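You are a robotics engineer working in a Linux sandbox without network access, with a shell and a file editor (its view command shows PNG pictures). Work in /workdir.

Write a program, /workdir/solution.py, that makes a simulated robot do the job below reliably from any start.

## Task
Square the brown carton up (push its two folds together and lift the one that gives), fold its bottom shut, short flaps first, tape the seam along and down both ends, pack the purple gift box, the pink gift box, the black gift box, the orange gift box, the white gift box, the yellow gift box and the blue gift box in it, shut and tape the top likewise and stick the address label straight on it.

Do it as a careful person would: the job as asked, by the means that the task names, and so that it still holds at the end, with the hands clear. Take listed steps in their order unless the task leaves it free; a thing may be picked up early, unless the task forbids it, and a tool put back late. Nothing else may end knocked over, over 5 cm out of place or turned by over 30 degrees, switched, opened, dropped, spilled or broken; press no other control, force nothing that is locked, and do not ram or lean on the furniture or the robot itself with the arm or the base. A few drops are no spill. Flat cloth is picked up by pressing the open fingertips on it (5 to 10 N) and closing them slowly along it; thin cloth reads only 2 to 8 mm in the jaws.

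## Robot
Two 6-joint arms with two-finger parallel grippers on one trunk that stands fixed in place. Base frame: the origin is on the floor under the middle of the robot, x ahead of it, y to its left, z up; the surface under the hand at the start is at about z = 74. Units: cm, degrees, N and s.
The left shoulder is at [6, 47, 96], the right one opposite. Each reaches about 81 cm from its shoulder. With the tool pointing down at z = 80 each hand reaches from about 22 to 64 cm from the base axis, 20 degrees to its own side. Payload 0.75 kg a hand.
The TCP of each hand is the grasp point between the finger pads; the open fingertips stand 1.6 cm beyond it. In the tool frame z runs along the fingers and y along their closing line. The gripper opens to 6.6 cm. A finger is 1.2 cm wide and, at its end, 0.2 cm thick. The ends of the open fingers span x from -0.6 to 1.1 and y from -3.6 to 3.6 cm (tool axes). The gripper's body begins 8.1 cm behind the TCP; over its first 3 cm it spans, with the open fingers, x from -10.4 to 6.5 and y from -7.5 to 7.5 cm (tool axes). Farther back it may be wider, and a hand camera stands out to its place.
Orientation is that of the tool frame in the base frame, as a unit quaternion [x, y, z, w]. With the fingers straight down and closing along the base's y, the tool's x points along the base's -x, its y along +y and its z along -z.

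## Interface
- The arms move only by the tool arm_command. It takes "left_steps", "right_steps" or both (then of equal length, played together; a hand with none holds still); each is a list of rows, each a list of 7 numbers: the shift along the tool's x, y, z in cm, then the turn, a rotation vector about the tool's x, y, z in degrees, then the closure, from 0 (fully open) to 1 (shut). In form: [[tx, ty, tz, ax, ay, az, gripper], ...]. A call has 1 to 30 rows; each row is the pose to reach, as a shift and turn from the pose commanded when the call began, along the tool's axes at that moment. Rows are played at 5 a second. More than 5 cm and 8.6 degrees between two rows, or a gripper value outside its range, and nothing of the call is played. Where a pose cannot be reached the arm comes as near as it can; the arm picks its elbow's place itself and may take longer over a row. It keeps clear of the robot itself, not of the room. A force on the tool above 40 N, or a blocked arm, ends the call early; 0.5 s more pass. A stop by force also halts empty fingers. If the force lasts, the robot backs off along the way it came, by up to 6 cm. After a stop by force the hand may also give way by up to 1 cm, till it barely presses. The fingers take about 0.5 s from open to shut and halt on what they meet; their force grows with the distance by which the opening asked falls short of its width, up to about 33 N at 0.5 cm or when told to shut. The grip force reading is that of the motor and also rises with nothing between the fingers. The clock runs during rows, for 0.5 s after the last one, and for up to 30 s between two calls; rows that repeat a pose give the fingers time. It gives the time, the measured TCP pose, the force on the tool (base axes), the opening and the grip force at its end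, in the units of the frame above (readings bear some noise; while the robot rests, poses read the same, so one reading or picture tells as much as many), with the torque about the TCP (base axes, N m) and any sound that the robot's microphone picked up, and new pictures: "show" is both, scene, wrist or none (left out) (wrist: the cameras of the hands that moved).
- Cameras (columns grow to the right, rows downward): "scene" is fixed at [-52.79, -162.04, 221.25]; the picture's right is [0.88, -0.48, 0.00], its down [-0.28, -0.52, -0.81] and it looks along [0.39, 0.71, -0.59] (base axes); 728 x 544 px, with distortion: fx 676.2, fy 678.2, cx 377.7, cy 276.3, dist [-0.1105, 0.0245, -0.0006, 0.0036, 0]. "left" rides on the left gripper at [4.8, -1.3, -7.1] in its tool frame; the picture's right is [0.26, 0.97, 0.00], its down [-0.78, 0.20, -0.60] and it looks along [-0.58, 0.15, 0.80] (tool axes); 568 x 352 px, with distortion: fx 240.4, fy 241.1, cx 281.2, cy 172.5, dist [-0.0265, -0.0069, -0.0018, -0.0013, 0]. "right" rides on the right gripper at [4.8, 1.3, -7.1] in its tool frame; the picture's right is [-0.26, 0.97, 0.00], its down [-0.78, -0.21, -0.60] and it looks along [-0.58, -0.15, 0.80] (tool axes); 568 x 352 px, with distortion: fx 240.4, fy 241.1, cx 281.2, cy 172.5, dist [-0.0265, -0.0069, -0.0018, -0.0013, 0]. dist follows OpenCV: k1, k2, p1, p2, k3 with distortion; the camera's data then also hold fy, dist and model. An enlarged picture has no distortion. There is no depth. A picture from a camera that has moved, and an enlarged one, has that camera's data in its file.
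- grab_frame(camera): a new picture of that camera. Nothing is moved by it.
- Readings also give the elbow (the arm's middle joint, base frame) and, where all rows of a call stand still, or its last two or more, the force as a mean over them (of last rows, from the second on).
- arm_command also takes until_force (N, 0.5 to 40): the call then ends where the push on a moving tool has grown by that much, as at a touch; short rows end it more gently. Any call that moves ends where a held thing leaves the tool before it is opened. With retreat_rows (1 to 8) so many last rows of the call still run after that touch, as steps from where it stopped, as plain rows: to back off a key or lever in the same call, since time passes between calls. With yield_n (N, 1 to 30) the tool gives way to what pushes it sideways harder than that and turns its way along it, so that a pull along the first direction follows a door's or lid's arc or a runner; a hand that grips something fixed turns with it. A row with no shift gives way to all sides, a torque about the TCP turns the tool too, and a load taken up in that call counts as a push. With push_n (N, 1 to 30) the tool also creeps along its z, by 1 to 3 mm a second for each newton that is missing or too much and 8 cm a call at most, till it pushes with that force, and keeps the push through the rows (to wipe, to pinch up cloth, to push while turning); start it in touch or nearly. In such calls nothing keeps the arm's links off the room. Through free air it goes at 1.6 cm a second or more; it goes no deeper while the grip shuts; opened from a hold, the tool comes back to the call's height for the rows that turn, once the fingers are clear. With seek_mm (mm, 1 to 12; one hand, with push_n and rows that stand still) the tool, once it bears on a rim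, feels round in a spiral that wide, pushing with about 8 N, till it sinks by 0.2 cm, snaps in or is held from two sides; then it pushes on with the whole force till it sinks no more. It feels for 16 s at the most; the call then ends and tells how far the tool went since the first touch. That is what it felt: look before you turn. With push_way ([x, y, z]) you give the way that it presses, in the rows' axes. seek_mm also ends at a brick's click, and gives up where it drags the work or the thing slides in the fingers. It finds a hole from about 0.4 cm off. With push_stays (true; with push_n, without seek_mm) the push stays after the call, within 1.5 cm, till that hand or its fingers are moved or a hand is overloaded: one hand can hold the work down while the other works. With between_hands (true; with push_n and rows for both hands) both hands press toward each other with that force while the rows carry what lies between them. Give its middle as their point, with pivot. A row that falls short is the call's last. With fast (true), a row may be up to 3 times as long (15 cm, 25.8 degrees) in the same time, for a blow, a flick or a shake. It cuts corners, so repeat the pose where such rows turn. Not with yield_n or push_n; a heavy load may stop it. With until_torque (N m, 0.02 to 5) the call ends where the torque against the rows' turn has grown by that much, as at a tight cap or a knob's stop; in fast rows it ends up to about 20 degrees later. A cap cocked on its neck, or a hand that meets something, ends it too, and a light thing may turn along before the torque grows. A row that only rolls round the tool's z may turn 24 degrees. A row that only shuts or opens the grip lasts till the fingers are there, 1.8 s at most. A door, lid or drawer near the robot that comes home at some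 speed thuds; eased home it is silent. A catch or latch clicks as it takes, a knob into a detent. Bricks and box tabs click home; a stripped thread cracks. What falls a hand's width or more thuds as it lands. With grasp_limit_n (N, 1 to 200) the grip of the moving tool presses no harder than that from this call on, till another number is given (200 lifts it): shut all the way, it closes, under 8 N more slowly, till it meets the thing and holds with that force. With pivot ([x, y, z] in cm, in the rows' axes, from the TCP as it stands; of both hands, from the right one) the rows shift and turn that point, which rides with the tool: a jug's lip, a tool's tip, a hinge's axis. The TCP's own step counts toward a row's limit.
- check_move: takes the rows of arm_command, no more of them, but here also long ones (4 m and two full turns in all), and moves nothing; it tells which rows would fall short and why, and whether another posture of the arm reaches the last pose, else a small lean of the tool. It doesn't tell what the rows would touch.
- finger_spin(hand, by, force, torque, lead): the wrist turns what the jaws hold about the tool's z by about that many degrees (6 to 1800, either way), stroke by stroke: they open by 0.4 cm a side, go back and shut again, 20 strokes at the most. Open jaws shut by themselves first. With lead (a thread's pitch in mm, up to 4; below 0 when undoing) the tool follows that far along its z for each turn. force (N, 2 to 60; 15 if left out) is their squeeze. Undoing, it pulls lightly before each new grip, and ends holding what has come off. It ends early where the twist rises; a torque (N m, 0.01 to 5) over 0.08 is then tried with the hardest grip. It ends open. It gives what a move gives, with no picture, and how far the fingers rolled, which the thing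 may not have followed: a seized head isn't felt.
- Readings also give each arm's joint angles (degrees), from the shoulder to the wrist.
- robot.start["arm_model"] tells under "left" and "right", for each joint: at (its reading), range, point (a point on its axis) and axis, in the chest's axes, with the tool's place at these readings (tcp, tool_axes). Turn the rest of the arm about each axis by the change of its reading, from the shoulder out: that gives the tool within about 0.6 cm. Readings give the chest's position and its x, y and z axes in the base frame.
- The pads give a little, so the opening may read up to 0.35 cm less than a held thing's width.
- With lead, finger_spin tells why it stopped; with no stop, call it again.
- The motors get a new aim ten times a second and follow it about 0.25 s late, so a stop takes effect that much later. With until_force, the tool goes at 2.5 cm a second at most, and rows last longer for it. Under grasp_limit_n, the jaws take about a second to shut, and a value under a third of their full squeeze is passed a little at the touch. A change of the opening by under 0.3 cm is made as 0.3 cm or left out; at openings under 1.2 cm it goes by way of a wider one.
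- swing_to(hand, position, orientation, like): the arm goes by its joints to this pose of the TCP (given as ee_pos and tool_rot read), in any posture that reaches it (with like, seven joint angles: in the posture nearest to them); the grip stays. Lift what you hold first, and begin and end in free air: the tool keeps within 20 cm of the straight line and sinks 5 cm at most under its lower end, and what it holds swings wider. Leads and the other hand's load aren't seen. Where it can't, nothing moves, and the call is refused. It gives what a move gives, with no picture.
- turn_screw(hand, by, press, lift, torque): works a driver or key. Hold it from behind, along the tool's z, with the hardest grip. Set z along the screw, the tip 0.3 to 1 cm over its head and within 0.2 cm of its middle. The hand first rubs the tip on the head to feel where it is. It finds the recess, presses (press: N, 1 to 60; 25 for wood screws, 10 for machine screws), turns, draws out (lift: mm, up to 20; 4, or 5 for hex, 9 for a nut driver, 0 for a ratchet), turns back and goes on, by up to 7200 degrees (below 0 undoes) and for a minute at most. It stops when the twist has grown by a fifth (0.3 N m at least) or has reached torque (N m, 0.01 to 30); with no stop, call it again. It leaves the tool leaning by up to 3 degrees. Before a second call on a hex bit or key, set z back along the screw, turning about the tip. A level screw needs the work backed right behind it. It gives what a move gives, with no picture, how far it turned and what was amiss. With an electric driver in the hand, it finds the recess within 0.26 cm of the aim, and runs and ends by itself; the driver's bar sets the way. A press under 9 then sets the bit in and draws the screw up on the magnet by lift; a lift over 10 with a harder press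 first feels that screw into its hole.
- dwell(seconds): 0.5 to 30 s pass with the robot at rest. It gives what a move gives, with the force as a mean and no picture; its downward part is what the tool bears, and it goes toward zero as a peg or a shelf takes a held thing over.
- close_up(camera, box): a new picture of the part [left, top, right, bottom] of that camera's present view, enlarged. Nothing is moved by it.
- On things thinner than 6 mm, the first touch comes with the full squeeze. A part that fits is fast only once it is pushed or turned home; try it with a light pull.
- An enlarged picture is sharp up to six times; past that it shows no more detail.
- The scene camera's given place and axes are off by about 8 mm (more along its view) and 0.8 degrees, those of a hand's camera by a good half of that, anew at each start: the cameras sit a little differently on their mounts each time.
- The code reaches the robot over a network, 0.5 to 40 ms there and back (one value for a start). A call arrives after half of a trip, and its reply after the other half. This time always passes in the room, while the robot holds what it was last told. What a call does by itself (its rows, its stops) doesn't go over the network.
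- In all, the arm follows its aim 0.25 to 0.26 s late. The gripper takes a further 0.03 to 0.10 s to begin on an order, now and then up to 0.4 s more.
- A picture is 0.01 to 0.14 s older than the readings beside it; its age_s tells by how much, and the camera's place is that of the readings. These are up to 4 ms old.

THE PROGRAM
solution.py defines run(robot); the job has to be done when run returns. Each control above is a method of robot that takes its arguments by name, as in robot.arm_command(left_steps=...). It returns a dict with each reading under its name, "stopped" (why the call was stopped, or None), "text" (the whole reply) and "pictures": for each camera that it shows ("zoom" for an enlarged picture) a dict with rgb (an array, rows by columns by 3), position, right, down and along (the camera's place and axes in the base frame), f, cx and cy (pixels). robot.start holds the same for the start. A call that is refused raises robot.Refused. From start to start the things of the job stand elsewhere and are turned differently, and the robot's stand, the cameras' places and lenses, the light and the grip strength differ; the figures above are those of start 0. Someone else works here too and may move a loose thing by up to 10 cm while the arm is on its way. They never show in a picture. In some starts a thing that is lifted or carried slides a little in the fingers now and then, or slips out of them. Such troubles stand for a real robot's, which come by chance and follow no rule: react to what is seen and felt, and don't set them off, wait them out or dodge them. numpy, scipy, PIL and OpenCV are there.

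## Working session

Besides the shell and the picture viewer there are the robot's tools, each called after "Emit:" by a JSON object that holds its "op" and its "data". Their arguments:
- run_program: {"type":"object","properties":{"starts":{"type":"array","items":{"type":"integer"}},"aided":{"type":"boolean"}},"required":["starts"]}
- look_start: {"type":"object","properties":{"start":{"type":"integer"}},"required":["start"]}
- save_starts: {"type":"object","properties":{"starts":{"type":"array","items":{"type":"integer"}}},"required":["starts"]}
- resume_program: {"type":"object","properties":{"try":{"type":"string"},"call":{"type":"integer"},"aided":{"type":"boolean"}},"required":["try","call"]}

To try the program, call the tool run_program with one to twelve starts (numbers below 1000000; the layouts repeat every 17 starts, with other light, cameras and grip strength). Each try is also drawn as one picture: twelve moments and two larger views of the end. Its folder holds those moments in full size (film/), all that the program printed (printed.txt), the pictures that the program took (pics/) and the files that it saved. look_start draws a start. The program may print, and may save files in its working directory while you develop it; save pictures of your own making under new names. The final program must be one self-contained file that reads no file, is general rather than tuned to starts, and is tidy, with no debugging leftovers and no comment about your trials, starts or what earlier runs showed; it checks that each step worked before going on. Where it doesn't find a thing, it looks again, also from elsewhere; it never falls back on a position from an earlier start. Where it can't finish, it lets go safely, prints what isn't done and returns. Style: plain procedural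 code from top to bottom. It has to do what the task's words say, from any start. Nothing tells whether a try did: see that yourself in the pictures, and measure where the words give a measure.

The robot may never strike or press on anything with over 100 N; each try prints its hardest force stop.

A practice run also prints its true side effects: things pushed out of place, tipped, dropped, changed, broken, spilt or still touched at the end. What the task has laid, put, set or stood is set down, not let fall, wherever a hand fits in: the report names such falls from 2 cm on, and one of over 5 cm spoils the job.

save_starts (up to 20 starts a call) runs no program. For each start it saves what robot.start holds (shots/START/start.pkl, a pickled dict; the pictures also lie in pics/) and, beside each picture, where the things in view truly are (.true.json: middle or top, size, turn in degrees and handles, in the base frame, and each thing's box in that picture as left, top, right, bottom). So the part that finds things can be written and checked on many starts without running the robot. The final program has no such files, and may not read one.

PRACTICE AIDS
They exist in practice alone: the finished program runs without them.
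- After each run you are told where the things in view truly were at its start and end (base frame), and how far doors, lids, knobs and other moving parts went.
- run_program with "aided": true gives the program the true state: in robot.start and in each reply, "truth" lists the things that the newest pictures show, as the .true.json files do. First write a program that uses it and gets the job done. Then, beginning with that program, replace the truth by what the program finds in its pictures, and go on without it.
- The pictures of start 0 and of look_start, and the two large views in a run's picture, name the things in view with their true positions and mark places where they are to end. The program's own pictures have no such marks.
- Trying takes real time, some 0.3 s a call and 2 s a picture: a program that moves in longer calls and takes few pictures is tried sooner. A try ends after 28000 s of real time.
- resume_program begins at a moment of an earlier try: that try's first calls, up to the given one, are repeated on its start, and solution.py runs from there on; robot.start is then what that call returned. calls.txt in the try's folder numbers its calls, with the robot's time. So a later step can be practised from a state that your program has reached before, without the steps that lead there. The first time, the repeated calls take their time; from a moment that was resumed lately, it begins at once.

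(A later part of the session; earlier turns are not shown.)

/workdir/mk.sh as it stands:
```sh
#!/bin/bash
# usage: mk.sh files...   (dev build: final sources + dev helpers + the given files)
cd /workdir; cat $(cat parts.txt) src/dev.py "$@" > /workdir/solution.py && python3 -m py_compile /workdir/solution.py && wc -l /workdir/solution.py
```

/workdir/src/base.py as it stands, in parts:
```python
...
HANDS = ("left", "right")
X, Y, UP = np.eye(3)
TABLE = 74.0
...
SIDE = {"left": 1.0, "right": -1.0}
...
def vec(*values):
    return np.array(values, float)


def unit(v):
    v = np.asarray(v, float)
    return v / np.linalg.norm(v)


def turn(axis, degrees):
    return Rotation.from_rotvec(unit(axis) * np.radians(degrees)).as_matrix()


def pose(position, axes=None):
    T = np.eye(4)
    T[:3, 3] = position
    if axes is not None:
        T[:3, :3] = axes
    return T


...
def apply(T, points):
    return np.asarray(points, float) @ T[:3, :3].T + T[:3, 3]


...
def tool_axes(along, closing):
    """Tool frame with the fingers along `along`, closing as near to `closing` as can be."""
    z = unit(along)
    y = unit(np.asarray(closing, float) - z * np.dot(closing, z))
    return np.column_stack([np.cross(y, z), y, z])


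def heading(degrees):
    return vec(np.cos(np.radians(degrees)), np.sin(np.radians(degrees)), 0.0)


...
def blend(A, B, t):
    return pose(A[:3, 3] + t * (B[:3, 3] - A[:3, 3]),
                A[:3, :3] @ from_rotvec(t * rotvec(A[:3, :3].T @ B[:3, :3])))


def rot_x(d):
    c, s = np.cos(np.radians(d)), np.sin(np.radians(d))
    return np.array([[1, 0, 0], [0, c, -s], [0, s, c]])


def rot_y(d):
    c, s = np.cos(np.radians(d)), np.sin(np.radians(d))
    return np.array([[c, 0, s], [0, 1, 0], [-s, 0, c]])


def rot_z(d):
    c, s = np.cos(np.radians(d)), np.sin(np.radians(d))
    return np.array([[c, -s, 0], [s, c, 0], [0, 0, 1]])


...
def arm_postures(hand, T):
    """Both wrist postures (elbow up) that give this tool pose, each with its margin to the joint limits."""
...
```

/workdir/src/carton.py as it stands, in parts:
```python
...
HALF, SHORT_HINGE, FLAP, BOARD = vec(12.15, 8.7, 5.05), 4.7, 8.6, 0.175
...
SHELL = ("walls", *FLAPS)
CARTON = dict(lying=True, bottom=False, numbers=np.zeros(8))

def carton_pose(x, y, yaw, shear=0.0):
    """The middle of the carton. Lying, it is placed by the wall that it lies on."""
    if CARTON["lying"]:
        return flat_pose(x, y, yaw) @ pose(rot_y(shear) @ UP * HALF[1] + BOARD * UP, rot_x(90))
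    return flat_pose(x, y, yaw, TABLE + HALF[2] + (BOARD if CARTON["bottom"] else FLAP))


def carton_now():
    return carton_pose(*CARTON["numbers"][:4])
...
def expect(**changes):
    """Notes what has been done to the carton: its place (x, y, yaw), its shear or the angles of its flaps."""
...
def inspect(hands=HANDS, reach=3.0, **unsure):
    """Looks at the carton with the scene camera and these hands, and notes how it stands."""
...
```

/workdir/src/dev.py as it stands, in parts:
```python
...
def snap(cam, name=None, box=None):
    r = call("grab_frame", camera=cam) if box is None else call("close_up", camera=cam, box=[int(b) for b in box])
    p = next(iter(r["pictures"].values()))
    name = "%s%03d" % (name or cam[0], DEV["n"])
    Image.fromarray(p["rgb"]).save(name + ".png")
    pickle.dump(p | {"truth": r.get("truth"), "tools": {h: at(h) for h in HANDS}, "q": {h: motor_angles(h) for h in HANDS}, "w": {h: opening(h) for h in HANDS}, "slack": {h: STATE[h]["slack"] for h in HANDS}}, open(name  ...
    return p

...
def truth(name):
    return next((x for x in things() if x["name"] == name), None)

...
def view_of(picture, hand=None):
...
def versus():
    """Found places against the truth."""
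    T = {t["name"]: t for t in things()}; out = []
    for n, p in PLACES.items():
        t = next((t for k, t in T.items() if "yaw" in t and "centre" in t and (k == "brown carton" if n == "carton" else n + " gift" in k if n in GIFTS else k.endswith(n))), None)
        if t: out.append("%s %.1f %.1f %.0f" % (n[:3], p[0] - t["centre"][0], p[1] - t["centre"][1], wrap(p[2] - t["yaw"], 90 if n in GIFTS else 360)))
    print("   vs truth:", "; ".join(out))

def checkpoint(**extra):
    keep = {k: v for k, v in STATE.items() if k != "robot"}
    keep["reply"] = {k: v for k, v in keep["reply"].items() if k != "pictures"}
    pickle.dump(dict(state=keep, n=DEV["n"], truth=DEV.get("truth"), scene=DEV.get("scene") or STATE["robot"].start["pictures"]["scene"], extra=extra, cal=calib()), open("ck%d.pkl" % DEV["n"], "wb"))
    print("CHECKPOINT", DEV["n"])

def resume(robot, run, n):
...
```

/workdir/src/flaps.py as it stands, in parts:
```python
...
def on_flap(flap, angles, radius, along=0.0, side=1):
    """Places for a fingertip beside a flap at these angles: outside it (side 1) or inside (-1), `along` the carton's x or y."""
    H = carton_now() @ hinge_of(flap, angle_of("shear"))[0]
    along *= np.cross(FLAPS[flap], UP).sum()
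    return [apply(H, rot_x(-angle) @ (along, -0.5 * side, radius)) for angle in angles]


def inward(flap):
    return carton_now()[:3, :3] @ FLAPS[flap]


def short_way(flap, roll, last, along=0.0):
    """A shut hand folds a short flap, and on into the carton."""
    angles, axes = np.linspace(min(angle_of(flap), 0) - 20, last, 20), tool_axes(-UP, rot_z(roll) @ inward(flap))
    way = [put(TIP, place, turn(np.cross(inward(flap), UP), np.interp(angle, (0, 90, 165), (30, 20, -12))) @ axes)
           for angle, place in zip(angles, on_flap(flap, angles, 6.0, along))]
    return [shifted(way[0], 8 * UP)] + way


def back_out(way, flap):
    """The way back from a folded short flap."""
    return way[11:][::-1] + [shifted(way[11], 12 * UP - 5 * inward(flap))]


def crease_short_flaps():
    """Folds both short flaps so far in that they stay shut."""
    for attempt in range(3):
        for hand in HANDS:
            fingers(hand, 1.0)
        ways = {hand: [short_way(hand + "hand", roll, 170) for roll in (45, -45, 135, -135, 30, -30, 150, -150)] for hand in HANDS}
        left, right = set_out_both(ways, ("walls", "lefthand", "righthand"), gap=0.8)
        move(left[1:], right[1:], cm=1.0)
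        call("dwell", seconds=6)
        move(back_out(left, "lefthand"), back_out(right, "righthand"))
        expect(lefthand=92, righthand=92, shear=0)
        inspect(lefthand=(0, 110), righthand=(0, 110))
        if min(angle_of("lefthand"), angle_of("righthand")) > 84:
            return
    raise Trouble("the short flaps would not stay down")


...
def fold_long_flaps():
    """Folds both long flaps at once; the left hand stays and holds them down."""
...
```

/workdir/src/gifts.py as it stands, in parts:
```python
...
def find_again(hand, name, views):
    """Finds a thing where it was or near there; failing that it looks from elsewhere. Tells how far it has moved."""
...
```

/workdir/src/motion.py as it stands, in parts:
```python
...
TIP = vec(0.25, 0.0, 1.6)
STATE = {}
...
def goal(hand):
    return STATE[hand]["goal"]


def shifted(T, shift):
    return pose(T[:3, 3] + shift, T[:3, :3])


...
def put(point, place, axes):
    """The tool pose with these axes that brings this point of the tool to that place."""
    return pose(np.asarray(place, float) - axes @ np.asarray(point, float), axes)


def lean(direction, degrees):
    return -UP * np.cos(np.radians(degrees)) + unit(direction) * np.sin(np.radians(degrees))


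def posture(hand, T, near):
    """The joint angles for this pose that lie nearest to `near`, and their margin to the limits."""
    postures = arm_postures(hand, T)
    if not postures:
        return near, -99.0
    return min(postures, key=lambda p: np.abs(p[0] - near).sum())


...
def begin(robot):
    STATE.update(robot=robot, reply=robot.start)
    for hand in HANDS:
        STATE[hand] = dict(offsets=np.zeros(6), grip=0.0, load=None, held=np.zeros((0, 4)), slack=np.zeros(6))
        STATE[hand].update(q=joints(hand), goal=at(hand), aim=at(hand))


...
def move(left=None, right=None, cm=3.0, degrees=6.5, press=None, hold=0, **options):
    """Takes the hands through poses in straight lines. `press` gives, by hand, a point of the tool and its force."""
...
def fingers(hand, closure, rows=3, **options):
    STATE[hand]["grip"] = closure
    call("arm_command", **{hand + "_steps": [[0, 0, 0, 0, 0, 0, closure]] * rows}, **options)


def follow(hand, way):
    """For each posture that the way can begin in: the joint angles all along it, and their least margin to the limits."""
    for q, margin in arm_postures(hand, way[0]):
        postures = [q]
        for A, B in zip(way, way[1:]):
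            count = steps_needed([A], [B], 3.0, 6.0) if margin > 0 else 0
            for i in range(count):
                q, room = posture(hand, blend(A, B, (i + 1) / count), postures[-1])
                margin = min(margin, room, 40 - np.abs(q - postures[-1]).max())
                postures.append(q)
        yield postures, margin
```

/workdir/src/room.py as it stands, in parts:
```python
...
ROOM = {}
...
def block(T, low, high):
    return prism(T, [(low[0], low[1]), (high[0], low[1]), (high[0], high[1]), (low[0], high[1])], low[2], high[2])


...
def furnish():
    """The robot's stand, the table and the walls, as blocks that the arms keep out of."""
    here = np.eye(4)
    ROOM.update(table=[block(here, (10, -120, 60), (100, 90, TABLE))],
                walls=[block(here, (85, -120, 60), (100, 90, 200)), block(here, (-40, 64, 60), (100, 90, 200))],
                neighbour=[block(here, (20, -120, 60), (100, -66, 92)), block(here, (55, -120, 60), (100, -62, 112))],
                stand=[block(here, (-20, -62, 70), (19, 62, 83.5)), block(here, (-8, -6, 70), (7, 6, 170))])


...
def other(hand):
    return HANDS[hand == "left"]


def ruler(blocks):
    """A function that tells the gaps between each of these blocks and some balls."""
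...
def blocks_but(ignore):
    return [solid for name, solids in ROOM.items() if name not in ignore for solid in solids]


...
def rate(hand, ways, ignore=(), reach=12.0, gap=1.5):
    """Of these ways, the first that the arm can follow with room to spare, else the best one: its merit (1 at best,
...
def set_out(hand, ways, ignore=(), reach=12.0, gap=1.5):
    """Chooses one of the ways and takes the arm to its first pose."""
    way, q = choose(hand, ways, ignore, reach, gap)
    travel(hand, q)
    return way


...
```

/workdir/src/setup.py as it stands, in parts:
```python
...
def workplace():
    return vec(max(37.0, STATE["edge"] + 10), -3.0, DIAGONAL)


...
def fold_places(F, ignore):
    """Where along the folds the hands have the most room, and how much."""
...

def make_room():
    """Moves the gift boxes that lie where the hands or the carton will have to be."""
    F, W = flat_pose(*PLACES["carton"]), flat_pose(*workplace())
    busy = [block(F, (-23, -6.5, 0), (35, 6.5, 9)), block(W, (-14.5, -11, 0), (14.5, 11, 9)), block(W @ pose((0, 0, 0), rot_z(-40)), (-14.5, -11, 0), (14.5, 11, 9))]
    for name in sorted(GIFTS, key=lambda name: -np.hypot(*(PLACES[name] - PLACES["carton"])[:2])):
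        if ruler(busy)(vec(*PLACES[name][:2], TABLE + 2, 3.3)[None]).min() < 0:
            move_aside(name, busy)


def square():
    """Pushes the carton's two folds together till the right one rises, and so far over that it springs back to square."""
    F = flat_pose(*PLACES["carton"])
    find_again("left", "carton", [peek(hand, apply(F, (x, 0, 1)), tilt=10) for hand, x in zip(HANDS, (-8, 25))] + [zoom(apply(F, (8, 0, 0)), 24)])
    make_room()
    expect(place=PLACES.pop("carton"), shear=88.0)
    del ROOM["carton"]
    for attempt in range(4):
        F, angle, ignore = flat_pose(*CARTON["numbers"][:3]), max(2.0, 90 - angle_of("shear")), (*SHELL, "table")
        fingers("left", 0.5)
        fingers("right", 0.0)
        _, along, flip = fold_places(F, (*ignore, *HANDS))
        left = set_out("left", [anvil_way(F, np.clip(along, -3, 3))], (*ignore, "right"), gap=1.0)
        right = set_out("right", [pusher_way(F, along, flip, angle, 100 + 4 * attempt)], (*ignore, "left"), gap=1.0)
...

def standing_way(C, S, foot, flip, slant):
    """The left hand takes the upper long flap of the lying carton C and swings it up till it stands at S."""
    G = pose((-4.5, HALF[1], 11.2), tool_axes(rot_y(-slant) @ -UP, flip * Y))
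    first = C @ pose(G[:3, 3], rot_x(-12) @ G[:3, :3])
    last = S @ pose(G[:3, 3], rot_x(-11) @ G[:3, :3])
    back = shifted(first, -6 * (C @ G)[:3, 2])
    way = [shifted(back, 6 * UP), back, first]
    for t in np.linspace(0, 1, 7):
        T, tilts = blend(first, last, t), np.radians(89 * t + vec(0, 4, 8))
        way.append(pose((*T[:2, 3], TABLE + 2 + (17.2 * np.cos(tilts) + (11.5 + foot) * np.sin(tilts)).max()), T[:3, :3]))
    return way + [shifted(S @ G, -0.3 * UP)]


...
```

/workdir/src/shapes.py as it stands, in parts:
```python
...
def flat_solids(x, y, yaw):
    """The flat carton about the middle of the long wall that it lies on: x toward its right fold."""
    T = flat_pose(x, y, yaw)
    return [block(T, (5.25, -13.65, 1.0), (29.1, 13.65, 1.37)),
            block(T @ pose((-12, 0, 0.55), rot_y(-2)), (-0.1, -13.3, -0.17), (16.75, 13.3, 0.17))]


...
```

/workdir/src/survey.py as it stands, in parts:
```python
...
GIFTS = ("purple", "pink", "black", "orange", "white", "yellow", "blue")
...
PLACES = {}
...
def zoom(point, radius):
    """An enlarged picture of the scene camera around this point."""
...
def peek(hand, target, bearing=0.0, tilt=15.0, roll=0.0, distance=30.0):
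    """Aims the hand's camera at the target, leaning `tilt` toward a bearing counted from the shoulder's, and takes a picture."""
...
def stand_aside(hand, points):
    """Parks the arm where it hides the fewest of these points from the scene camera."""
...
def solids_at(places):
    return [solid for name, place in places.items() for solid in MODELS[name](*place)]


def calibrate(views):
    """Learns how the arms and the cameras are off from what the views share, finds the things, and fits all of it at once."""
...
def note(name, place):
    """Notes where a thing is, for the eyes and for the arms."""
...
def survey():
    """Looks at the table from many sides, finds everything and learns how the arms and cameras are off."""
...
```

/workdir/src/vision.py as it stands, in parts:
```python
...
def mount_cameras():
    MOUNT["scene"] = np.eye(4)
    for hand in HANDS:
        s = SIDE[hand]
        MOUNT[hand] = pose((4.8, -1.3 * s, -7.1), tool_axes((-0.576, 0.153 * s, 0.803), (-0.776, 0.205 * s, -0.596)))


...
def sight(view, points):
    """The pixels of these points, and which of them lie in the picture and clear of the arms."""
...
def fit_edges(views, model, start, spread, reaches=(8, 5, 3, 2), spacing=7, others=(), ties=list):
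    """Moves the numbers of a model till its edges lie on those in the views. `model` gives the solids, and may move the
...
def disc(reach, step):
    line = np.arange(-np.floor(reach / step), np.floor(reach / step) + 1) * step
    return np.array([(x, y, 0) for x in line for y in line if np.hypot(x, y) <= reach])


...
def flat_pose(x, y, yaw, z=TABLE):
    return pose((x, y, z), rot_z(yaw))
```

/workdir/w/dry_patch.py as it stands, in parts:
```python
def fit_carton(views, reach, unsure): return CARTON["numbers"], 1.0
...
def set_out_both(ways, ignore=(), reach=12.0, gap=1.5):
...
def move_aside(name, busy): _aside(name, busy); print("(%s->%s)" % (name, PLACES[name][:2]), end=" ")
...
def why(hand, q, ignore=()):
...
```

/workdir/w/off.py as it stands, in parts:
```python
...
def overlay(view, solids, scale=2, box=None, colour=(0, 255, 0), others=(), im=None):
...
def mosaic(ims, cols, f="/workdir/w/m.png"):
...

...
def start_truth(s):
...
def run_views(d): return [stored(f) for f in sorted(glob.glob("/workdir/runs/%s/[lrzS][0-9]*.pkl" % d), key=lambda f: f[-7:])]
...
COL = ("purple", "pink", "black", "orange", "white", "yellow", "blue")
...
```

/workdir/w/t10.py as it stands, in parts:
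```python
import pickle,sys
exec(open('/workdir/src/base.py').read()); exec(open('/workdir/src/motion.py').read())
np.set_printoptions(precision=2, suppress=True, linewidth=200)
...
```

```bash
cd /workdir; python3 - <<'E'
exec(open("/workdir/w/off.py").read())
for s in range(17):
    T=start_truth(s); c=T["carton"]; F=flat_pose(*c)
    cs=apply(F,[(-12,-13.3,0),(12,-13.3,0),(29,-13.6,0),(29,13.6,0),(-12,13.3,0)])[:,:2]
    print(s,' '.join('%s%s'%(k[:3],np.round(v).astype(int).tolist()) for k,v in T.items() if k in("carton","gun","feeder")), cs.round().astype(int).tolist(), len([k for k in T if k in COL]))
E
```

```text
0 car[34, 3, -77] fee[51, 31, -94] [[18, 11], [24, -12], [27, -29], [54, -22], [44, 17]] 7
1 gun[41, -40, 7] car[41, 0, -88] fee[60, 25, -123] [[27, 12], [28, -12], [28, -29], [55, -29], [54, 12]] 7
2 car[35, 10, -87] fee[47, 34, -102] [[21, 22], [22, -2], [23, -19], [50, -18], [48, 23]] 7
3 car[45, 8, -90] fee[59, 31, -90] [[31, 20], [31, -4], [31, -22], [58, -22], [58, 20]] 7
4 car[50, 2, -90] fee[64, 26, -90] [[36, 14], [36, -10], [36, -26], [63, -26], [63, 14]] 7
5 car[40, 2, -90] fee[54, 26, -90] [[26, 14], [26, -10], [26, -26], [53, -26], [53, 14]] 7
6 gun[46, -38, 2] car[45, 2, -90] fee[59, 26, -90] [[31, 14], [31, -10], [31, -26], [58, -26], [58, 14]] 7
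7 gun[46, -33, 30] car[35, 5, -91] fee[60, 28, -67] [[22, 18], [22, -6], [21, -23], [48, -24], [49, 17]] 7
8 car[39, 2, -80] fee[68, 26, -71] [[24, 12], [28, -12], [31, -29], [58, -24], [50, 17]] 7
9 car[32, 3, -70] fee[51, 27, -53] [[15, 10], [23, -12], [29, -29], [54, -19], [40, 19]] 7
10 car[38, 1, -74] gun[43, -34, -6] fee[62, 28, -77] [[21, 9], [28, -14], [32, -30], [59, -23], [47, 17]] 7
11 fee[53, 35, -83] car[35, 12, -68] [[18, 18], [27, -4], [33, -20], [58, -10], [43, 28]] 7
12 gun[36, -33, 2] car[35, 8, -90] fee[49, 31, -90] [[21, 20], [21, -4], [21, -22], [48, -22], [48, 20]] 7
13 car[35, 12, -95] fee[57, 33, -81] gun[40, -24, -6] [[23, 26], [21, 2], [19, -15], [46, -18], [50, 23]] 7
14 car[46, 3, -89] fee[65, 26, -79] [[32, 14], [33, -10], [33, -27], [60, -26], [59, 15]] 7
15 car[41, 12, -63] fee[63, 27, -52] [[23, 16], [34, -5], [42, -20], [66, -8], [47, 29]] 7
16 car[42, 14, -99] fee[65, 30, -97] [[30, 28], [27, 4], [24, -13], [51, -17], [57, 24]] 7
```

```bash
cd /workdir; ls runs/*_start9 | head -40; ls runs | tail -22
```

```text
runs/071_start9:
S007.pkl
S007.png
calls.txt
film
film.png
l014.pkl
l014.png
log.pkl
pics
printed.txt
solution.py
z008.pkl
z008.png
z009.pkl
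z009.png
z010.pkl
z010.png

runs/072_start9:
calls.txt
film
film.png
log.pkl
pics
printed.txt
solution.py

runs/073_start9:
S000.pkl
S000.png
S003.pkl
S003.png
l008.pkl
l008.png
l010.pkl
l010.png
l012.pkl
l012.png
l014.pkl
069_start14
070_start14
071_start12
071_start13
071_start16
071_start3
071_start4
071_start9
072_start12
072_start16
072_start9
073_start0
073_start12
073_start16
073_start4
073_start9
074_start13
074_start15
074_start4
075_start4
076_start4
077_start4
```

```bash
cd /workdir; python3 - <<'E'
exec(open("/workdir/w/off.py").read())
furnish()
A=run_views("073_start9")
print([v["file"] for v in A])
ims=[]
for v in A:
    if v["hand"] and sight(v,vec(18,8,78))[1][0]:
        ims.append(overlay(v,ROOM["stand"][:1]+flat_solids(32,3,-70),1))
print(len(ims))
mosaic(ims[:4],2)
E
```

```text
['S000', 'S003', 'z004', 'z005', 'z006', 'l008', 'l010', 'l012', 'l014', 'l016', 'l018', 'l020', 'l022', 'r025', 'r027', 'r029', 'r031', 'r033', 'r035', 'r037', 'r039', 'l042', 'r044', 'l046']
3
```

View /workdir/w/m.png

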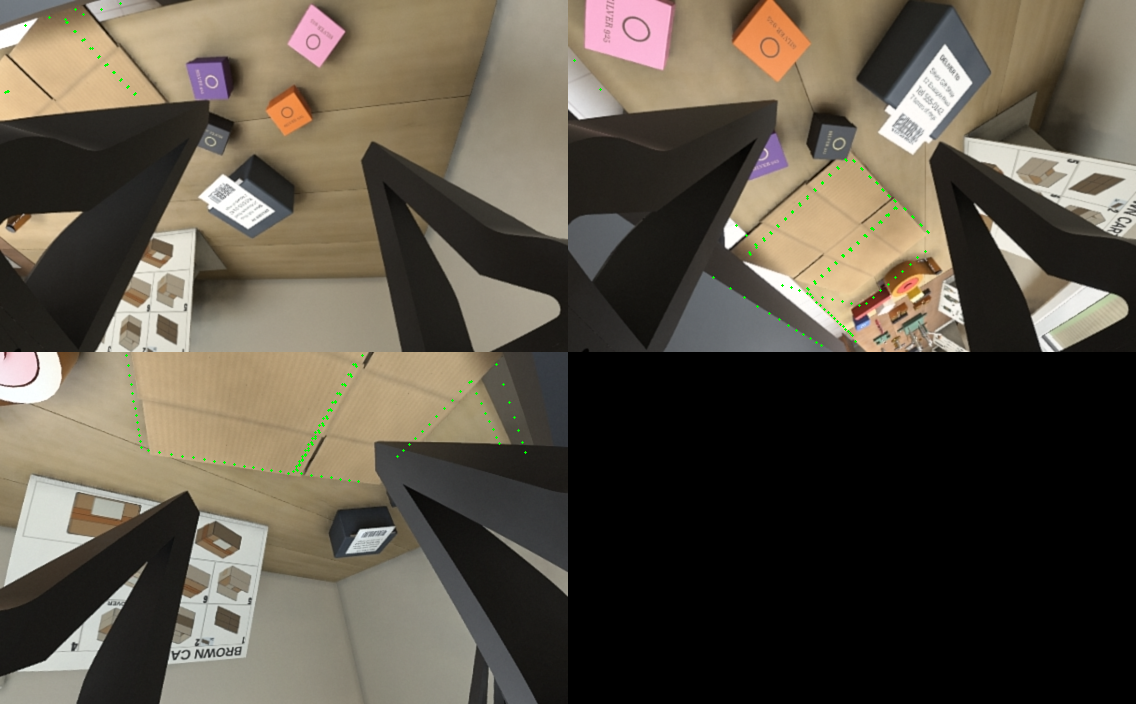

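```bash
cd /workdir; cat > w/v10.py <<'E'
exec(open("/workdir/w/off.py").read())
furnish()
A=run_views("073_start9"); V=[v for v in A if v["file"][0]=="S"][1:2]+[v for v in A if v["file"][0]=="z"][:3]+[v for v in A if v["hand"]][:16]; STATE["scene"]=V[0]
print(calibrate(V), PLACES["carton"])
def plate(x): return [block(np.eye(4),(x[0],x[1],x[2]),(x[3],x[4],x[5]))]
x0=(-14,-60,77,16,60,83)
best=None
for xf in (13,15,17,19):
  for zt in (80,82,84,86):
    x,e,s=fit_edges(V,plate,(-14,-60,zt-6,xf,60,zt),(3,3,3,2,3,2),(12,8,5,3,2),others=solids_at(PLACES))
    print(xf,zt,x.round(1),round(s,2))
    if best is None or s>best[0]: best=(s,x)
ims=[overlay(V[0],plate(best[1]),2,(150,170,434,496))]
ims+=[overlay(v,plate(best[1])+flat_solids(*PLACES["carton"]),1) for v in V if v["hand"] and sight(v,vec(16,8,80))[1][0]][:2]
mosaic([ims[0],np.vstack(ims[1:])],2)
E
OMP_NUM_THREADS=1 python3 w/v10.py
```

```text
0.793694890687281 [ 31.21   3.06 -70.43]
13 80 [-15.6 -61.8  73.1  14.4  63.   80.2] 0.25
13 82 [-14.6 -60.3  83.6  17.2  60.6  83.6] 0.65
13 84 [-14.5 -60.1  79.6  13.9  60.2  84.1] 0.19
13 86 [-14.1 -59.5  78.2  12.8  59.1  85.6] 0.21
15 80 [-14.6 -60.3  77.5  17.2  60.7  83.6] 0.59
15 82 [-14.6 -60.3  77.5  17.2  60.6  83.6] 0.6
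15 84 [-14.6 -60.3  77.5  17.3  60.6  83.7] 0.6
15 86 [-14.6 -60.3  83.7  17.3  60.5  83.7] 0.66
17 80 [-16.3 -62.8  77.6  17.4  58.8  77.7] 0.53
17 82 [-14.6 -60.3  77.5  17.2  60.6  83.6] 0.6
17 84 [-14.6 -60.3  77.5  17.3  60.6  83.7] 0.59
17 86 [-14.6 -60.3  77.5  17.3  60.6  83.7] 0.59
19 80 [-15.4 -61.5  74.   19.1  62.6  80.8] 0.47
19 82 [-15.4 -61.5  74.2  19.1  62.6  80.8] 0.47
19 84 [-14.1 -59.4  73.7  19.   59.1  85.7] 0.53
19 86 [-14.1 -59.5  80.5  18.9  59.1  85.7] 0.47
```

View /workdir/w/m.png

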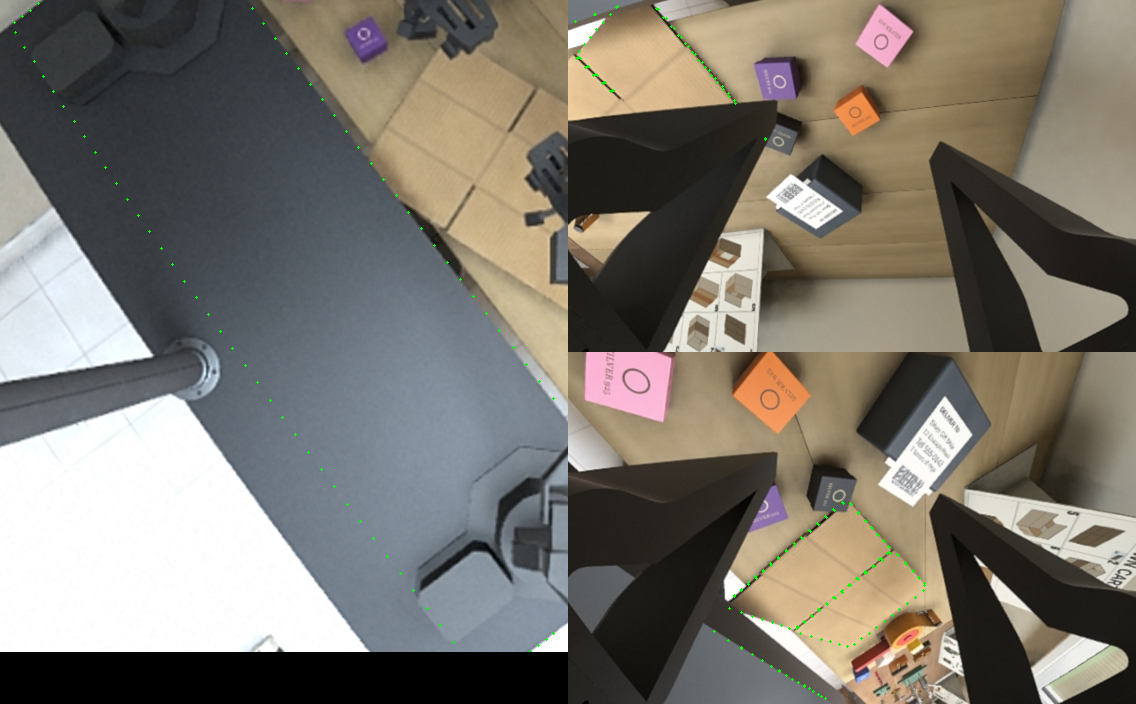

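```bash
cd /workdir; sed -i 's/block(here, (-20, -62, 70), (19, 62, 83.5))/block(here, (-20, -61, 77), (17.6, 61, 83.8))/' src/room.py; ./mk.sh; cat > w/d1.py <<'E'
del PLACES["carton"], ROOM["carton"]
for g in GIFTS: del ROOM[g]
CARTON["lying"]=False
def sw(flap, roll, last, along, tilt, first=25):
    angles, axes = np.linspace(-20, last, 20), tool_axes(-UP, rot_z(roll) @ inward(flap))
    way = [put(TIP, place, turn(inward(flap), tilt)@turn(np.cross(inward(flap), UP), np.interp(angle, (0, 90, 165), (first, 20, -12))) @ axes)
           for angle, place in zip(angles, on_flap(flap, angles, 6.0, along))]
    return [shifted(way[0], 5 * UP)] + way
for place in ((37,-3,-50),(39.5,-3,-50),(35,-3,-50),(38,-3,-70),(38,-3,-90)):
    expect(place=place,near=0,far=0,lefthand=0,righthand=0,shear=0)
    for h in HANDS:
        fingers(h,1.0); out=[]
        for along in (-3,0,3):
          for tilt in (-12,0,12):
            for roll in (45,-45,135,-135):
                w=sw(h+"hand",roll,170,along,tilt); m=rate(h,[w],("walls","lefthand","righthand",other(h)),gap=0.8)[0]
                out.append((round(float(m),1),along,tilt,roll))
        print(place,h,sorted(out,reverse=True)[:5])
E
OMP_NUM_THREADS=1 python3 w/dry.py "$(cat w/d1.py)" 12
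```

```text
1594 /workdir/solution.py
start 12 (37, -3, -50) left [(-0.0, 0, 0, 45), (-0.0, 0, 0, -45), (-0.0, 0, 0, -135), (-0.1, 3, 0, 135), (-0.1, 3, 0, 45)]
(37, -3, -50) right [(-0.2, 0, 0, 135), (-0.2, 0, 0, -135), (-0.2, 0, -12, 45), (-0.2, 0, -12, -45), (-0.3, 3, -12, 45)]
(39.5, -3, -50) left [(-0.0, 0, 0, 135), (-0.0, 0, 0, 45), (-0.0, 0, 0, -45), (-0.0, 0, 0, -135), (-0.0, -3, 0, -45)]
(39.5, -3, -50) right [(-0.1, -3, 0, 135), (-0.1, -3, 0, -135), (-0.2, 0, -12, 45), (-0.2, 0, -12, -45), (-0.2, -3, 0, 45)]
(35, -3, -50) left [(-0.0, 3, 0, -45), (-0.0, 3, 0, -135), (-0.0, -3, -12, -45), (-0.1, 3, 0, 135), (-0.1, 3, 0, 45)]
(35, -3, -50) right [(-0.2, 3, 0, 45), (-0.2, 3, 0, -45), (-0.2, 0, 0, -45), (-0.2, 0, 0, -135), (-0.2, 0, -12, 45)]
(38, -3, -70) left [(-0.0, 0, 0, 135), (-0.0, 0, 0, 45), (-0.0, 0, 0, -45), (-0.0, 0, 0, -135), (-0.2, 3, 12, 135)]
(38, -3, -70) right [(-0.1, -3, 12, -135), (-0.2, 3, 12, -135), (-0.2, 0, 12, 135), (-0.2, 0, 12, -135), (-0.2, 0, 0, -45)]
(38, -3, -90) left [(-0.0, 3, 12, 45), (-0.0, 3, 0, 135), (-0.0, 0, 12, 45), (-0.0, -3, 12, 45), (-0.0, -3, 0, -45)]
(38, -3, -90) right [(-0.0, 0, 0, 45), (-0.0, 0, -12, -135), (-0.0, -3, -12, -135), (-0.1, 0, -12, 45), (-0.1, -3, 12, 45)]
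ok 10 calls 5s
```

```bash
cd /workdir; cat >> w/dry_patch.py <<'E'
def trace(hand, way, ignore=(), every=2):
    for q, m in arm_postures(hand, way[0]):
        print(" posture")
        for k, T in enumerate(way):
            q, m = posture(hand, T, q)
            if k % every == 0 or k == len(way) - 1: print("  ", k, q.round().astype(int), round(m), why(hand, q, ignore)[:2])
E
cat > w/d2.py <<'E'
del PLACES["carton"], ROOM["carton"]
for g in GIFTS: del ROOM[g]
CARTON["lying"]=False
expect(place=(37,-3,-50),near=0,far=0,lefthand=0,righthand=0,shear=0)
for h in HANDS:
    fingers(h,1.0); trace(h,short_way(h+"hand",45,170)[1:],("walls","lefthand","righthand",other(h)),3)
E
OMP_NUM_THREADS=1 python3 w/dry.py "$(cat w/d2.py)" 12; cat w/e20.py
```

```text
start 12  posture
   0 [ 65  -1 109 -11  43 -24] 69 [('far', 7.4), ('arm', 7.5)]
   3 [ 63   5 101  -9  47 -27] 65 [('near', 6.2), ('far', 6.2)]
   6 [ 62  12  92  -7  51 -30] 58 [('near', 5.0), ('far', 5.3)]
   9 [ 61  19  86  -5  54 -32] 51 [('near', 2.7), ('far', 4.2)]
   12 [ 60  25  80  -3  59 -33] 45 [('near', 1.8), ('far', 2.4)]
   15 [ 60  34  70  -1  73 -35] 36 [('near', -0.6), ('far', 2.1)]
   18 [ 59  40  63   2  86 -36] 30 [('near', -1.1), ('far', 2.1)]
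   19 [ 59  40  64   2  87 -36] 30 [('near', -1.1), ('far', 2.1)]
 posture
   0 [ 65  -1 109 169 -43 156] 6 [('far', 7.4), ('arm', 7.5)]
   3 [ 63   5 101 171 -47 153] 4 [('near', 6.2), ('far', 6.2)]
   6 [ 62  12  92 173 -51 150] 2 [('near', 5.0), ('far', 5.3)]
   9 [ 61  19  86 175 -54 148] 0 [('near', 2.7), ('far', 4.2)]
   12 [ 60  25  80 177 -59 147] -2 [('near', 1.8), ('far', 2.4)]
   15 [ 60  34  70 179 -73 145] -4 [('near', -0.6), ('far', 2.1)]
   18 [  59   40   63 -178  -86  144] -3 [('near', -1.1), ('far', 2.1)]
   19 [  59   40   64 -178  -87  144] -3 [('near', -1.1), ('far', 2.1)]
 posture
   0 [ 28  39  49  30  98 -55] 28 [('near', 7.4), ('arm', 7.5)]
   3 [ 31  37  51  29  96 -52] 30 [('far', 6.2), ('near', 6.2)]
   6 [ 36  36  54  25  92 -49] 33 [('near', 4.1), ('far', 5.0)]
   9 [ 39  35  58  22  87 -47] 35 [('near', 2.3), ('far', 2.7)]
   12 [ 42  36  62  16  82 -45] 34 [('far', 1.8), ('near', 1.9)]
   15 [ 46  38  63   3  79 -39] 32 [('far', -0.6), ('near', 1.9)]
   18 [ 49  39  64 -10  78 -34] 31 [('far', -1.1), ('near', 1.9)]
   19 [ 49  40  65 -12  77 -34] 30 [('far', -1.1), ('near', 1.9)]
 posture
   0 [  28   39   49 -150  -98  125] 7 [('near', 7.4), ('arm', 7.5)]
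   3 [  31   37   51 -151  -96  128] 9 [('far', 6.2), ('near', 6.2)]
   6 [  36   36   54 -155  -92  131] 13 [('near', 4.1), ('far', 5.0)]
   9 [  39   35   58 -158  -87  133] 17 [('near', 2.3), ('far', 2.7)]
   12 [  42   36   62 -164  -82  135] 11 [('far', 1.8), ('near', 1.9)]
   15 [  46   38   63 -177  -79  141] -2 [('far', -0.6), ('near', 1.9)]
   18 [ 49  39  64 170 -78 146] 5 [('far', -1.1), ('near', 1.9)]
   19 [ 49  40  65 168 -77 146] 7 [('far', -1.1), ('near', 1.9)]
ok 2 calls 0s

def flap_tips(hinge, n, angles_, r):
    return [hinge + r * (UP * np.cos(a) + n * np.sin(a)) + 0.5 * (UP * np.sin(a) - n * np.cos(a)) for a in np.radians(angles_)]

def trial(robot):
    resume(robot, 35, 55)
    mid = vec(39.15, -5.3, 92.4); u = heading(85); v = heading(-5)
    A = np.arange(-20, 171, 10)
    ways = {}
    for h in HANDS:
        s = SIDE[h]; n = -s * u
        R0 = tool_axes(-UP, turn(UP, 45 * s) @ u)
        W = [put(TIP, p, turn(np.cross(n, UP), np.interp(a, [0, 90, 165], [30, 20, -12])) @ R0) for a, p in zip(A, flap_tips(mid - 12.1 * n, n, A, 6.0))]
        ways[h] = W
        print(h, best_posture(h, [goal(h)] + W), W[0][:3, 2], W[0][:3, 0])
    L, R = ways["left"], ways["right"]
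    move(left=shifted(L[0], 8 * UP), right=shifted(R[0], 8 * UP))
    for a, b in ((0, 12), (12, 15), (15, 17), (17, 19), (19, 20)):
        move(left=L[a:b], right=R[a:b], cm=1.0); show("left"); show("right"); angles(mid, 22)
    checkpoint()
    move(left=L[10:][::-1] + [shifted(L[10], UP * 10 + u * 5)], right=R[10:][::-1] + [shifted(R[10], UP * 10 - u * 5)]); angles(mid, 22)
    call("dwell", seconds=10); angles(mid, 22)
    checkpoint()
```

```bash
cd /workdir; python3 - <<'E'
s=open('src/motion.py').read()
s=s.replace("if margin > 0 else 0","if margin > -5 else 0")
open('src/motion.py','w').write(s)
s=open('src/flaps.py').read()
s=s.replace("""    return [shifted(way[0], 8 * UP)] + way


def back_out""","""    return [shifted(way[0], 2 * UP - 2 * inward(flap))] + way


def back_out""").replace("(45, -45, 135, -135, 30, -30, 150, -150)","(58, -58, 122, -122)").replace("12 * UP - 5 * inward(flap)","7 * UP - 2 * inward(flap)")
open('src/flaps.py','w').write(s)
s=open('src/setup.py').read()
a=s.index("def make_room():"); b=s.index("def square():")
s=s[:a]+'''def drag_ways(hand, F, G):
    """A shut hand bears on the flat carton with the back of a finger, and takes it from F to G."""
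    ways = []
    for way_in in (-SIDE[hand] * -X, Y, unit(Y + SIDE[hand] * X)):
        for flip in (1, -1):
            T = put(TIP, (7 - 11 * SIDE[hand], 0, -0.1), tool_axes(lean(way_in, 25), flip * way_in))
            ways.append([shifted(F @ T, 6 * UP)] + [blend(F, G, t) @ T for t in (0, 0.5, 1)] + [shifted(G @ T, 6 * UP)])
    return ways


def squaring_place():
    """The nearest place for the flat carton where it can be squared and stood up."""
    F, yaw = flat_pose(*PLACES["carton"]), PLACES["carton"][2]
    middle, fixed = apply(F, (8.5, 0, 0)), ("carton", "table", *GIFTS, *HANDS)
    rim = [(x, y, 1, 0.5) for x in range(-12, 30, 2) for y in (-13, -6.5, 0, 6.5, 13)]
    yaw, best = np.clip(yaw, -100, -88 if middle[0] < 44 else -70), (-99, None)
    for ahead, aside in sorted(disc(6, 1.5)[:, :2].tolist(), key=np.linalg.norm):
        place = vec(*(middle - 8.5 * heading(yaw))[:2] + (ahead, aside), yaw)
        G = flat_pose(*place)
        corners = apply(G, np.array(rim)[:, :3])
        room = ruler(blocks_but(fixed))(np.column_stack([corners, np.full(len(rim), 0.5)])).min()
        merit = min(room, (corners[:, 0].min() - 22) / 2, 1) - 0.03 * np.hypot(ahead, aside)
        if merit > best[0]:
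            best = max(best, (min(merit, fold_places(G, fixed)[0] + 0.3 - 0.03 * np.hypot(ahead, aside)), place), key=lambda item: item[0])
    return best[1]


def make_room(place):
    """Moves the gift boxes that lie where the hands or the carton will have to be."""
    F, G, W = flat_pose(*PLACES["carton"]), flat_pose(*place), flat_pose(*workplace())
    busy = [block(G, (-22, -6.5, 0), (35, 6.5, 9)), block(W, (-14.5, -11, 0), (14.5, 11, 9)), block(W @ pose((0, 0, 0), rot_z(-40)), (-14.5, -11, 0), (14.5, 11, 9))]
    if far_off(place):
        busy += [block(blend(F, G, t), (-12, -13.5, 0), (29, 13.5, 9)) for t in (0.5, 1)]
    for name in sorted(GIFTS, key=lambda name: -np.hypot(*(PLACES[name] - PLACES["carton"])[:2])):
        if ruler(busy)(vec(*PLACES[name][:2], TABLE + 2, 3.3)[None]).min() < 0:
            move_aside(name, busy)


def far_off(place):
    return np.hypot(*(place - PLACES["carton"])[:2]) > 1.4 or abs(place[2] - PLACES["carton"][2]) > 4


def find_flat():
    F = flat_pose(*PLACES["carton"])
    find_again("left", "carton", [peek(hand, apply(F, (x, 0, 1)), tilt=10) for hand, x in zip(HANDS, (-8, 25))] + [zoom(apply(F, (8, 0, 0)), 24)])


def lay_ready():
    """Slides the flat carton to where there is room to square it."""
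    for attempt in range(4):
        find_flat()
        place = squaring_place()
        make_room(place)
        if attempt == 3 or not far_off(place):
            return
        for hand in HANDS:
            fingers(hand, 1.0)
        F, G = flat_pose(*PLACES["carton"]), flat_pose(*place)
        left, right = set_out_both({hand: drag_ways(hand, F, G) for hand in HANDS}, ("carton", "table"))
        move(left[1:], right[1:], cm=1.0)
        note("carton", place)


'''+s[b:]
s=s.replace('''    F = flat_pose(*PLACES["carton"])
    find_again("left", "carton", [peek(hand, apply(F, (x, 0, 1)), tilt=10) for hand, x in zip(HANDS, (-8, 25))] + [zoom(apply(F, (8, 0, 0)), 24)])
    make_room()
''','')
s=s.replace("-SIDE[hand] * -X","SIDE[hand] * X")
open('src/setup.py','w').write(s)
E
cat >> w/dry_patch.py <<'E'
_sq = squaring_place
def squaring_place():
    p = _sq()
    if far_off(p): print("[slide %s->%s]" % (PLACES["carton"].round(), p.round()), end=" ")
    return p
E
./mk.sh; OMP_NUM_THREADS=1 python3 w/dry.py 'lay_ready(); square(); stand_up(workplace()); crease_short_flaps(); fold_long_flaps()'
```

```text
1645 /workdir/solution.py
start 0 [slide [ 34.   3. -77.]->[ 37.   7. -88.]] (pink->[46. 48.]) [slide [ 37.   7. -88.]->[ 37.   6. -88.]]    [square right merit 0.33 #0 q [ 36  11 116  14  48  25]]
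ok 79 calls 7s
start 4 [slide [ 50.   3. -90.]->[ 48.   3. -90.]] (orange->[38. 34.]) (black->[46. 46.]) ok 76 calls 3s
start 9 [slide [ 31.   3. -70.]->[ 38.   2. -88.]] (purple->[26. 30.]) (black->[46. 42.])    [stand_up left merit 0.34 #4 q [  76    4  144 -152   54   85]]
ok 76 calls 4s
start 12 [slide [ 35.   8. -90.]->[ 36.   6. -90.]] [slide [ 36.   6. -90.]->[ 38.   5. -90.]]    [square right merit -1.00 #0 q [ 36   9 119  14  46  27]]
TROUBLE the right hand cannot get there ['square', 'set_out', 'choose']
start 13 [slide [ 35.  13. -95.]->[ 40.  13. -95.]] (yellow->[ 48. -42.]) (black->[36. 52.]) ok 78 calls 3s
start 15 [slide [ 41.  12. -63.]->[ 42.  12. -70.]] (orange->[52. 36.]) (black->[36. 52.]) ok 78 calls 2s
start 16 (pink->[54. 44.]) ok 56 calls 2s
```

```bash
cd /workdir; python3 - <<'E'
s=open('src/setup.py').read()
a=s.index("def squaring_place():"); b=s.index("def make_room(place):")
s=s[:a]+'''def squaring_place():
    """The nearest place for the flat carton where it can be squared and stood up."""
    now, fixed, best = PLACES["carton"], ("carton", "table", *GIFTS, *HANDS), (-99, None)
    rim = [(x, y, z) for x in range(-12, 30, 2) for y in (-13.3, -6.5, 0, 6.5, 13.3) for z in (1, 5)]
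    places = [vec(*(now[:2] + shift[:2] + 8.5 * (heading(now[2]) - heading(yaw))[:2]), yaw) for shift in disc(7.5, 1.5) for yaw in (now[2], -82, -90)]
    for place in sorted(places, key=lambda place: np.linalg.norm((place - now) / (1, 1, 4))):
        G, cost = flat_pose(*place), 0.2 * far_off(place) + 0.03 * np.linalg.norm((place - now) / (1, 1, 4))
        merit = min(ruler(blocks_but(fixed))(np.column_stack([apply(G, rim), np.zeros(len(rim))])).min() / 2, 0.8)
        if merit - cost > best[0]:
            merit = min(merit, fold_places(G, fixed)[0])
        if merit - cost > best[0]:
            merit = min(merit, rate("left", standing_ways(carton_pose(*place), workplace()), fixed)[0])
        best = max(best, (merit - cost, place), key=lambda item: item[0])
    return best[1]


'''+s[b:]
a=s.index("def lay_ready():"); b=s.index("def square():")
s=s[:a]+'''def lay_ready():
    """Slides the flat carton to where there is room to square it."""
    find_flat()
    place = squaring_place()
    for attempt in range(3):
        make_room(place)
        if not far_off(place):
            return
        for hand in HANDS:
            fingers(hand, 1.0)
        F, G = flat_pose(*PLACES["carton"]), flat_pose(*place)
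        left, right = set_out_both({hand: drag_ways(hand, F, G) for hand in HANDS}, ("carton", "table"))
        move(left[1:], right[1:], cm=1.0)
        note("carton", place)
        find_flat()


'''+s[b:]
a=s.index("def standing_way(")
s=s[:a]+'''def standing_way(C, S, flip, slant):
    """The left hand takes the upper long flap of the lying carton C and swings it up till it stands at S."""
    G = pose((-4.5, HALF[1], 11.2), tool_axes(rot_y(-slant) @ -UP, flip * Y))
    first = C @ pose(G[:3, 3], rot_x(-12) @ G[:3, :3])
    last = S @ pose(G[:3, 3], rot_x(-11) @ G[:3, :3])
    back = shifted(first, -6 * (C @ G)[:3, 2])
    way = [shifted(back, 6 * UP), back, first]
    for t in np.linspace(0, 1, 7):
        T, tilts = blend(first, last, t), np.radians(89 * t + vec(0, 4, 8))
        way.append(pose((*T[:2, 3], TABLE + 2 + (17.2 * np.cos(tilts) + (11.5 + S[2, 3] - TABLE) * np.sin(tilts)).max()), T[:3, :3]))
    return way + [shifted(S @ G, -0.3 * UP)]


def standing_ways(C, place):
    return [standing_way(C, upright_pose(*place), flip, slant) for slant in (25, 40, 55, 10) for flip in (1, -1)]


def stand_up(place):
    """Stands the lying carton up at this place, with the flaps that face the robot on top."""
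    fingers("left", 0.0)
    stand_aside("right", upright_pose(*place)[None, :3, 3])
    way = set_out("left", standing_ways(carton_now(), place), SHELL)
    move(left=way[1])
    move(left=way[2], cm=1.5)
    fingers("left", 1.0, 6, grasp_limit_n=200)
    move(left=way[3:], cm=1.5, degrees=4)
    fingers("left", 0.5)
    move(left=shifted(goal("left"), 7 * UP - 4 * goal("left")[:3, 2]))
    CARTON["lying"] = False
    expect(place=place, near=0, far=0, lefthand=0, righthand=0)
    inspect(reach=4.0)
'''
open('src/setup.py','w').write(s)
s=open('src/carton.py').read()
s=s.replace('''def carton_pose(x, y, yaw, shear=0.0):''','''def upright_pose(x, y, yaw):
    return flat_pose(x, y, yaw, TABLE + HALF[2] + (BOARD if CARTON["bottom"] else FLAP))


def carton_pose(x, y, yaw, shear=0.0):''').replace('''    return flat_pose(x, y, yaw, TABLE + HALF[2] + (BOARD if CARTON["bottom"] else FLAP))


def carton_now''','''    return upright_pose(x, y, yaw)


def carton_now''')
open('src/carton.py','w').write(s)
E
./mk.sh; OMP_NUM_THREADS=1 python3 w/dry.py 'lay_ready(); square(); stand_up(workplace()); crease_short_flaps(); fold_long_flaps()'; cat w/e42.py; cat lp.sh pm.sh
```

```text
1648 /workdir/solution.py
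start 0 [slide [ 34.   3. -77.]->[ 36.   7. -90.]] (pink->[46. 48.]) ok 70 calls 21s
start 4 [slide [ 50.   3. -90.]->[ 48.   3. -90.]] (orange->[38. 34.]) (black->[46. 46.]) ok 76 calls 3s
start 9 [slide [ 31.   3. -70.]->[ 33.  10. -90.]] (purple->[46. 42.]) (black->[34. 50.]) ok 79 calls 19s
start 12 (purple->[36. 52.]) ok 57 calls 3s
start 13 (yellow->[ 48. -42.]) (black->[36. 52.]) ok 69 calls 2s
start 15 [slide [ 41.  12. -63.]->[ 42.  11. -82.]] (orange->[36. 52.]) (black->[52. 52.]) ok 76 calls 7s
start 16 (pink->[54. 44.]) ok 56 calls 2s

def trial(robot):
    begin(robot); mount_cameras(); furnish()
    STATE["scene"] = view_of(robot.start["pictures"]["scene"])
    survey(); snap("scene", "S"); versus(); checkpoint()
#!/bin/bash
d=$(ls -d /workdir/runs/* | tail -1); echo $d; cut -c1-${1:-260} $d/printed.txt | grep -v '^ *$'
#!/bin/bash
# usage: pm.sh cols scale names...   (mosaic from the last run)
d=$(ls -d /workdir/runs/* | tail -1); c=$1; s=$2; shift 2
rm -f /workdir/w/m.png; cd $d; python3 /workdir/w/mos.py $c $s $(for n in "$@"; do ls $n.png; done)
```

```bash
cd /workdir; cat >> src/dev.py <<'E'

def state(tag=""):
    """The carton as believed, against the truth."""
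    print(tag, "believed", CARTON["numbers"].round(1))
    angles(carton_now()[:3, 3], 28)

def start_or_resume(robot, run=None, n=None):
    if run: return resume(robot, run, n)
    begin(robot); mount_cameras(); furnish()
    STATE["scene"] = view_of(robot.start["pictures"]["scene"])
    survey(); checkpoint()
E
cat > w/e44.py <<'E'

def trial(robot):
    resume(robot, 74, 43); furnish()
    lay_ready(); snap("scene", "S"); versus(); print(PLACES["carton"]); checkpoint()
    square(); state("squared"); checkpoint()
    stand_up(workplace()); state("stood"); checkpoint()
    crease_short_flaps(); state("short"); checkpoint()
    fold_long_flaps(); state("long"); checkpoint()
E
./mk.sh w/e44.py
```

```text
1667 /workdir/solution.py
```

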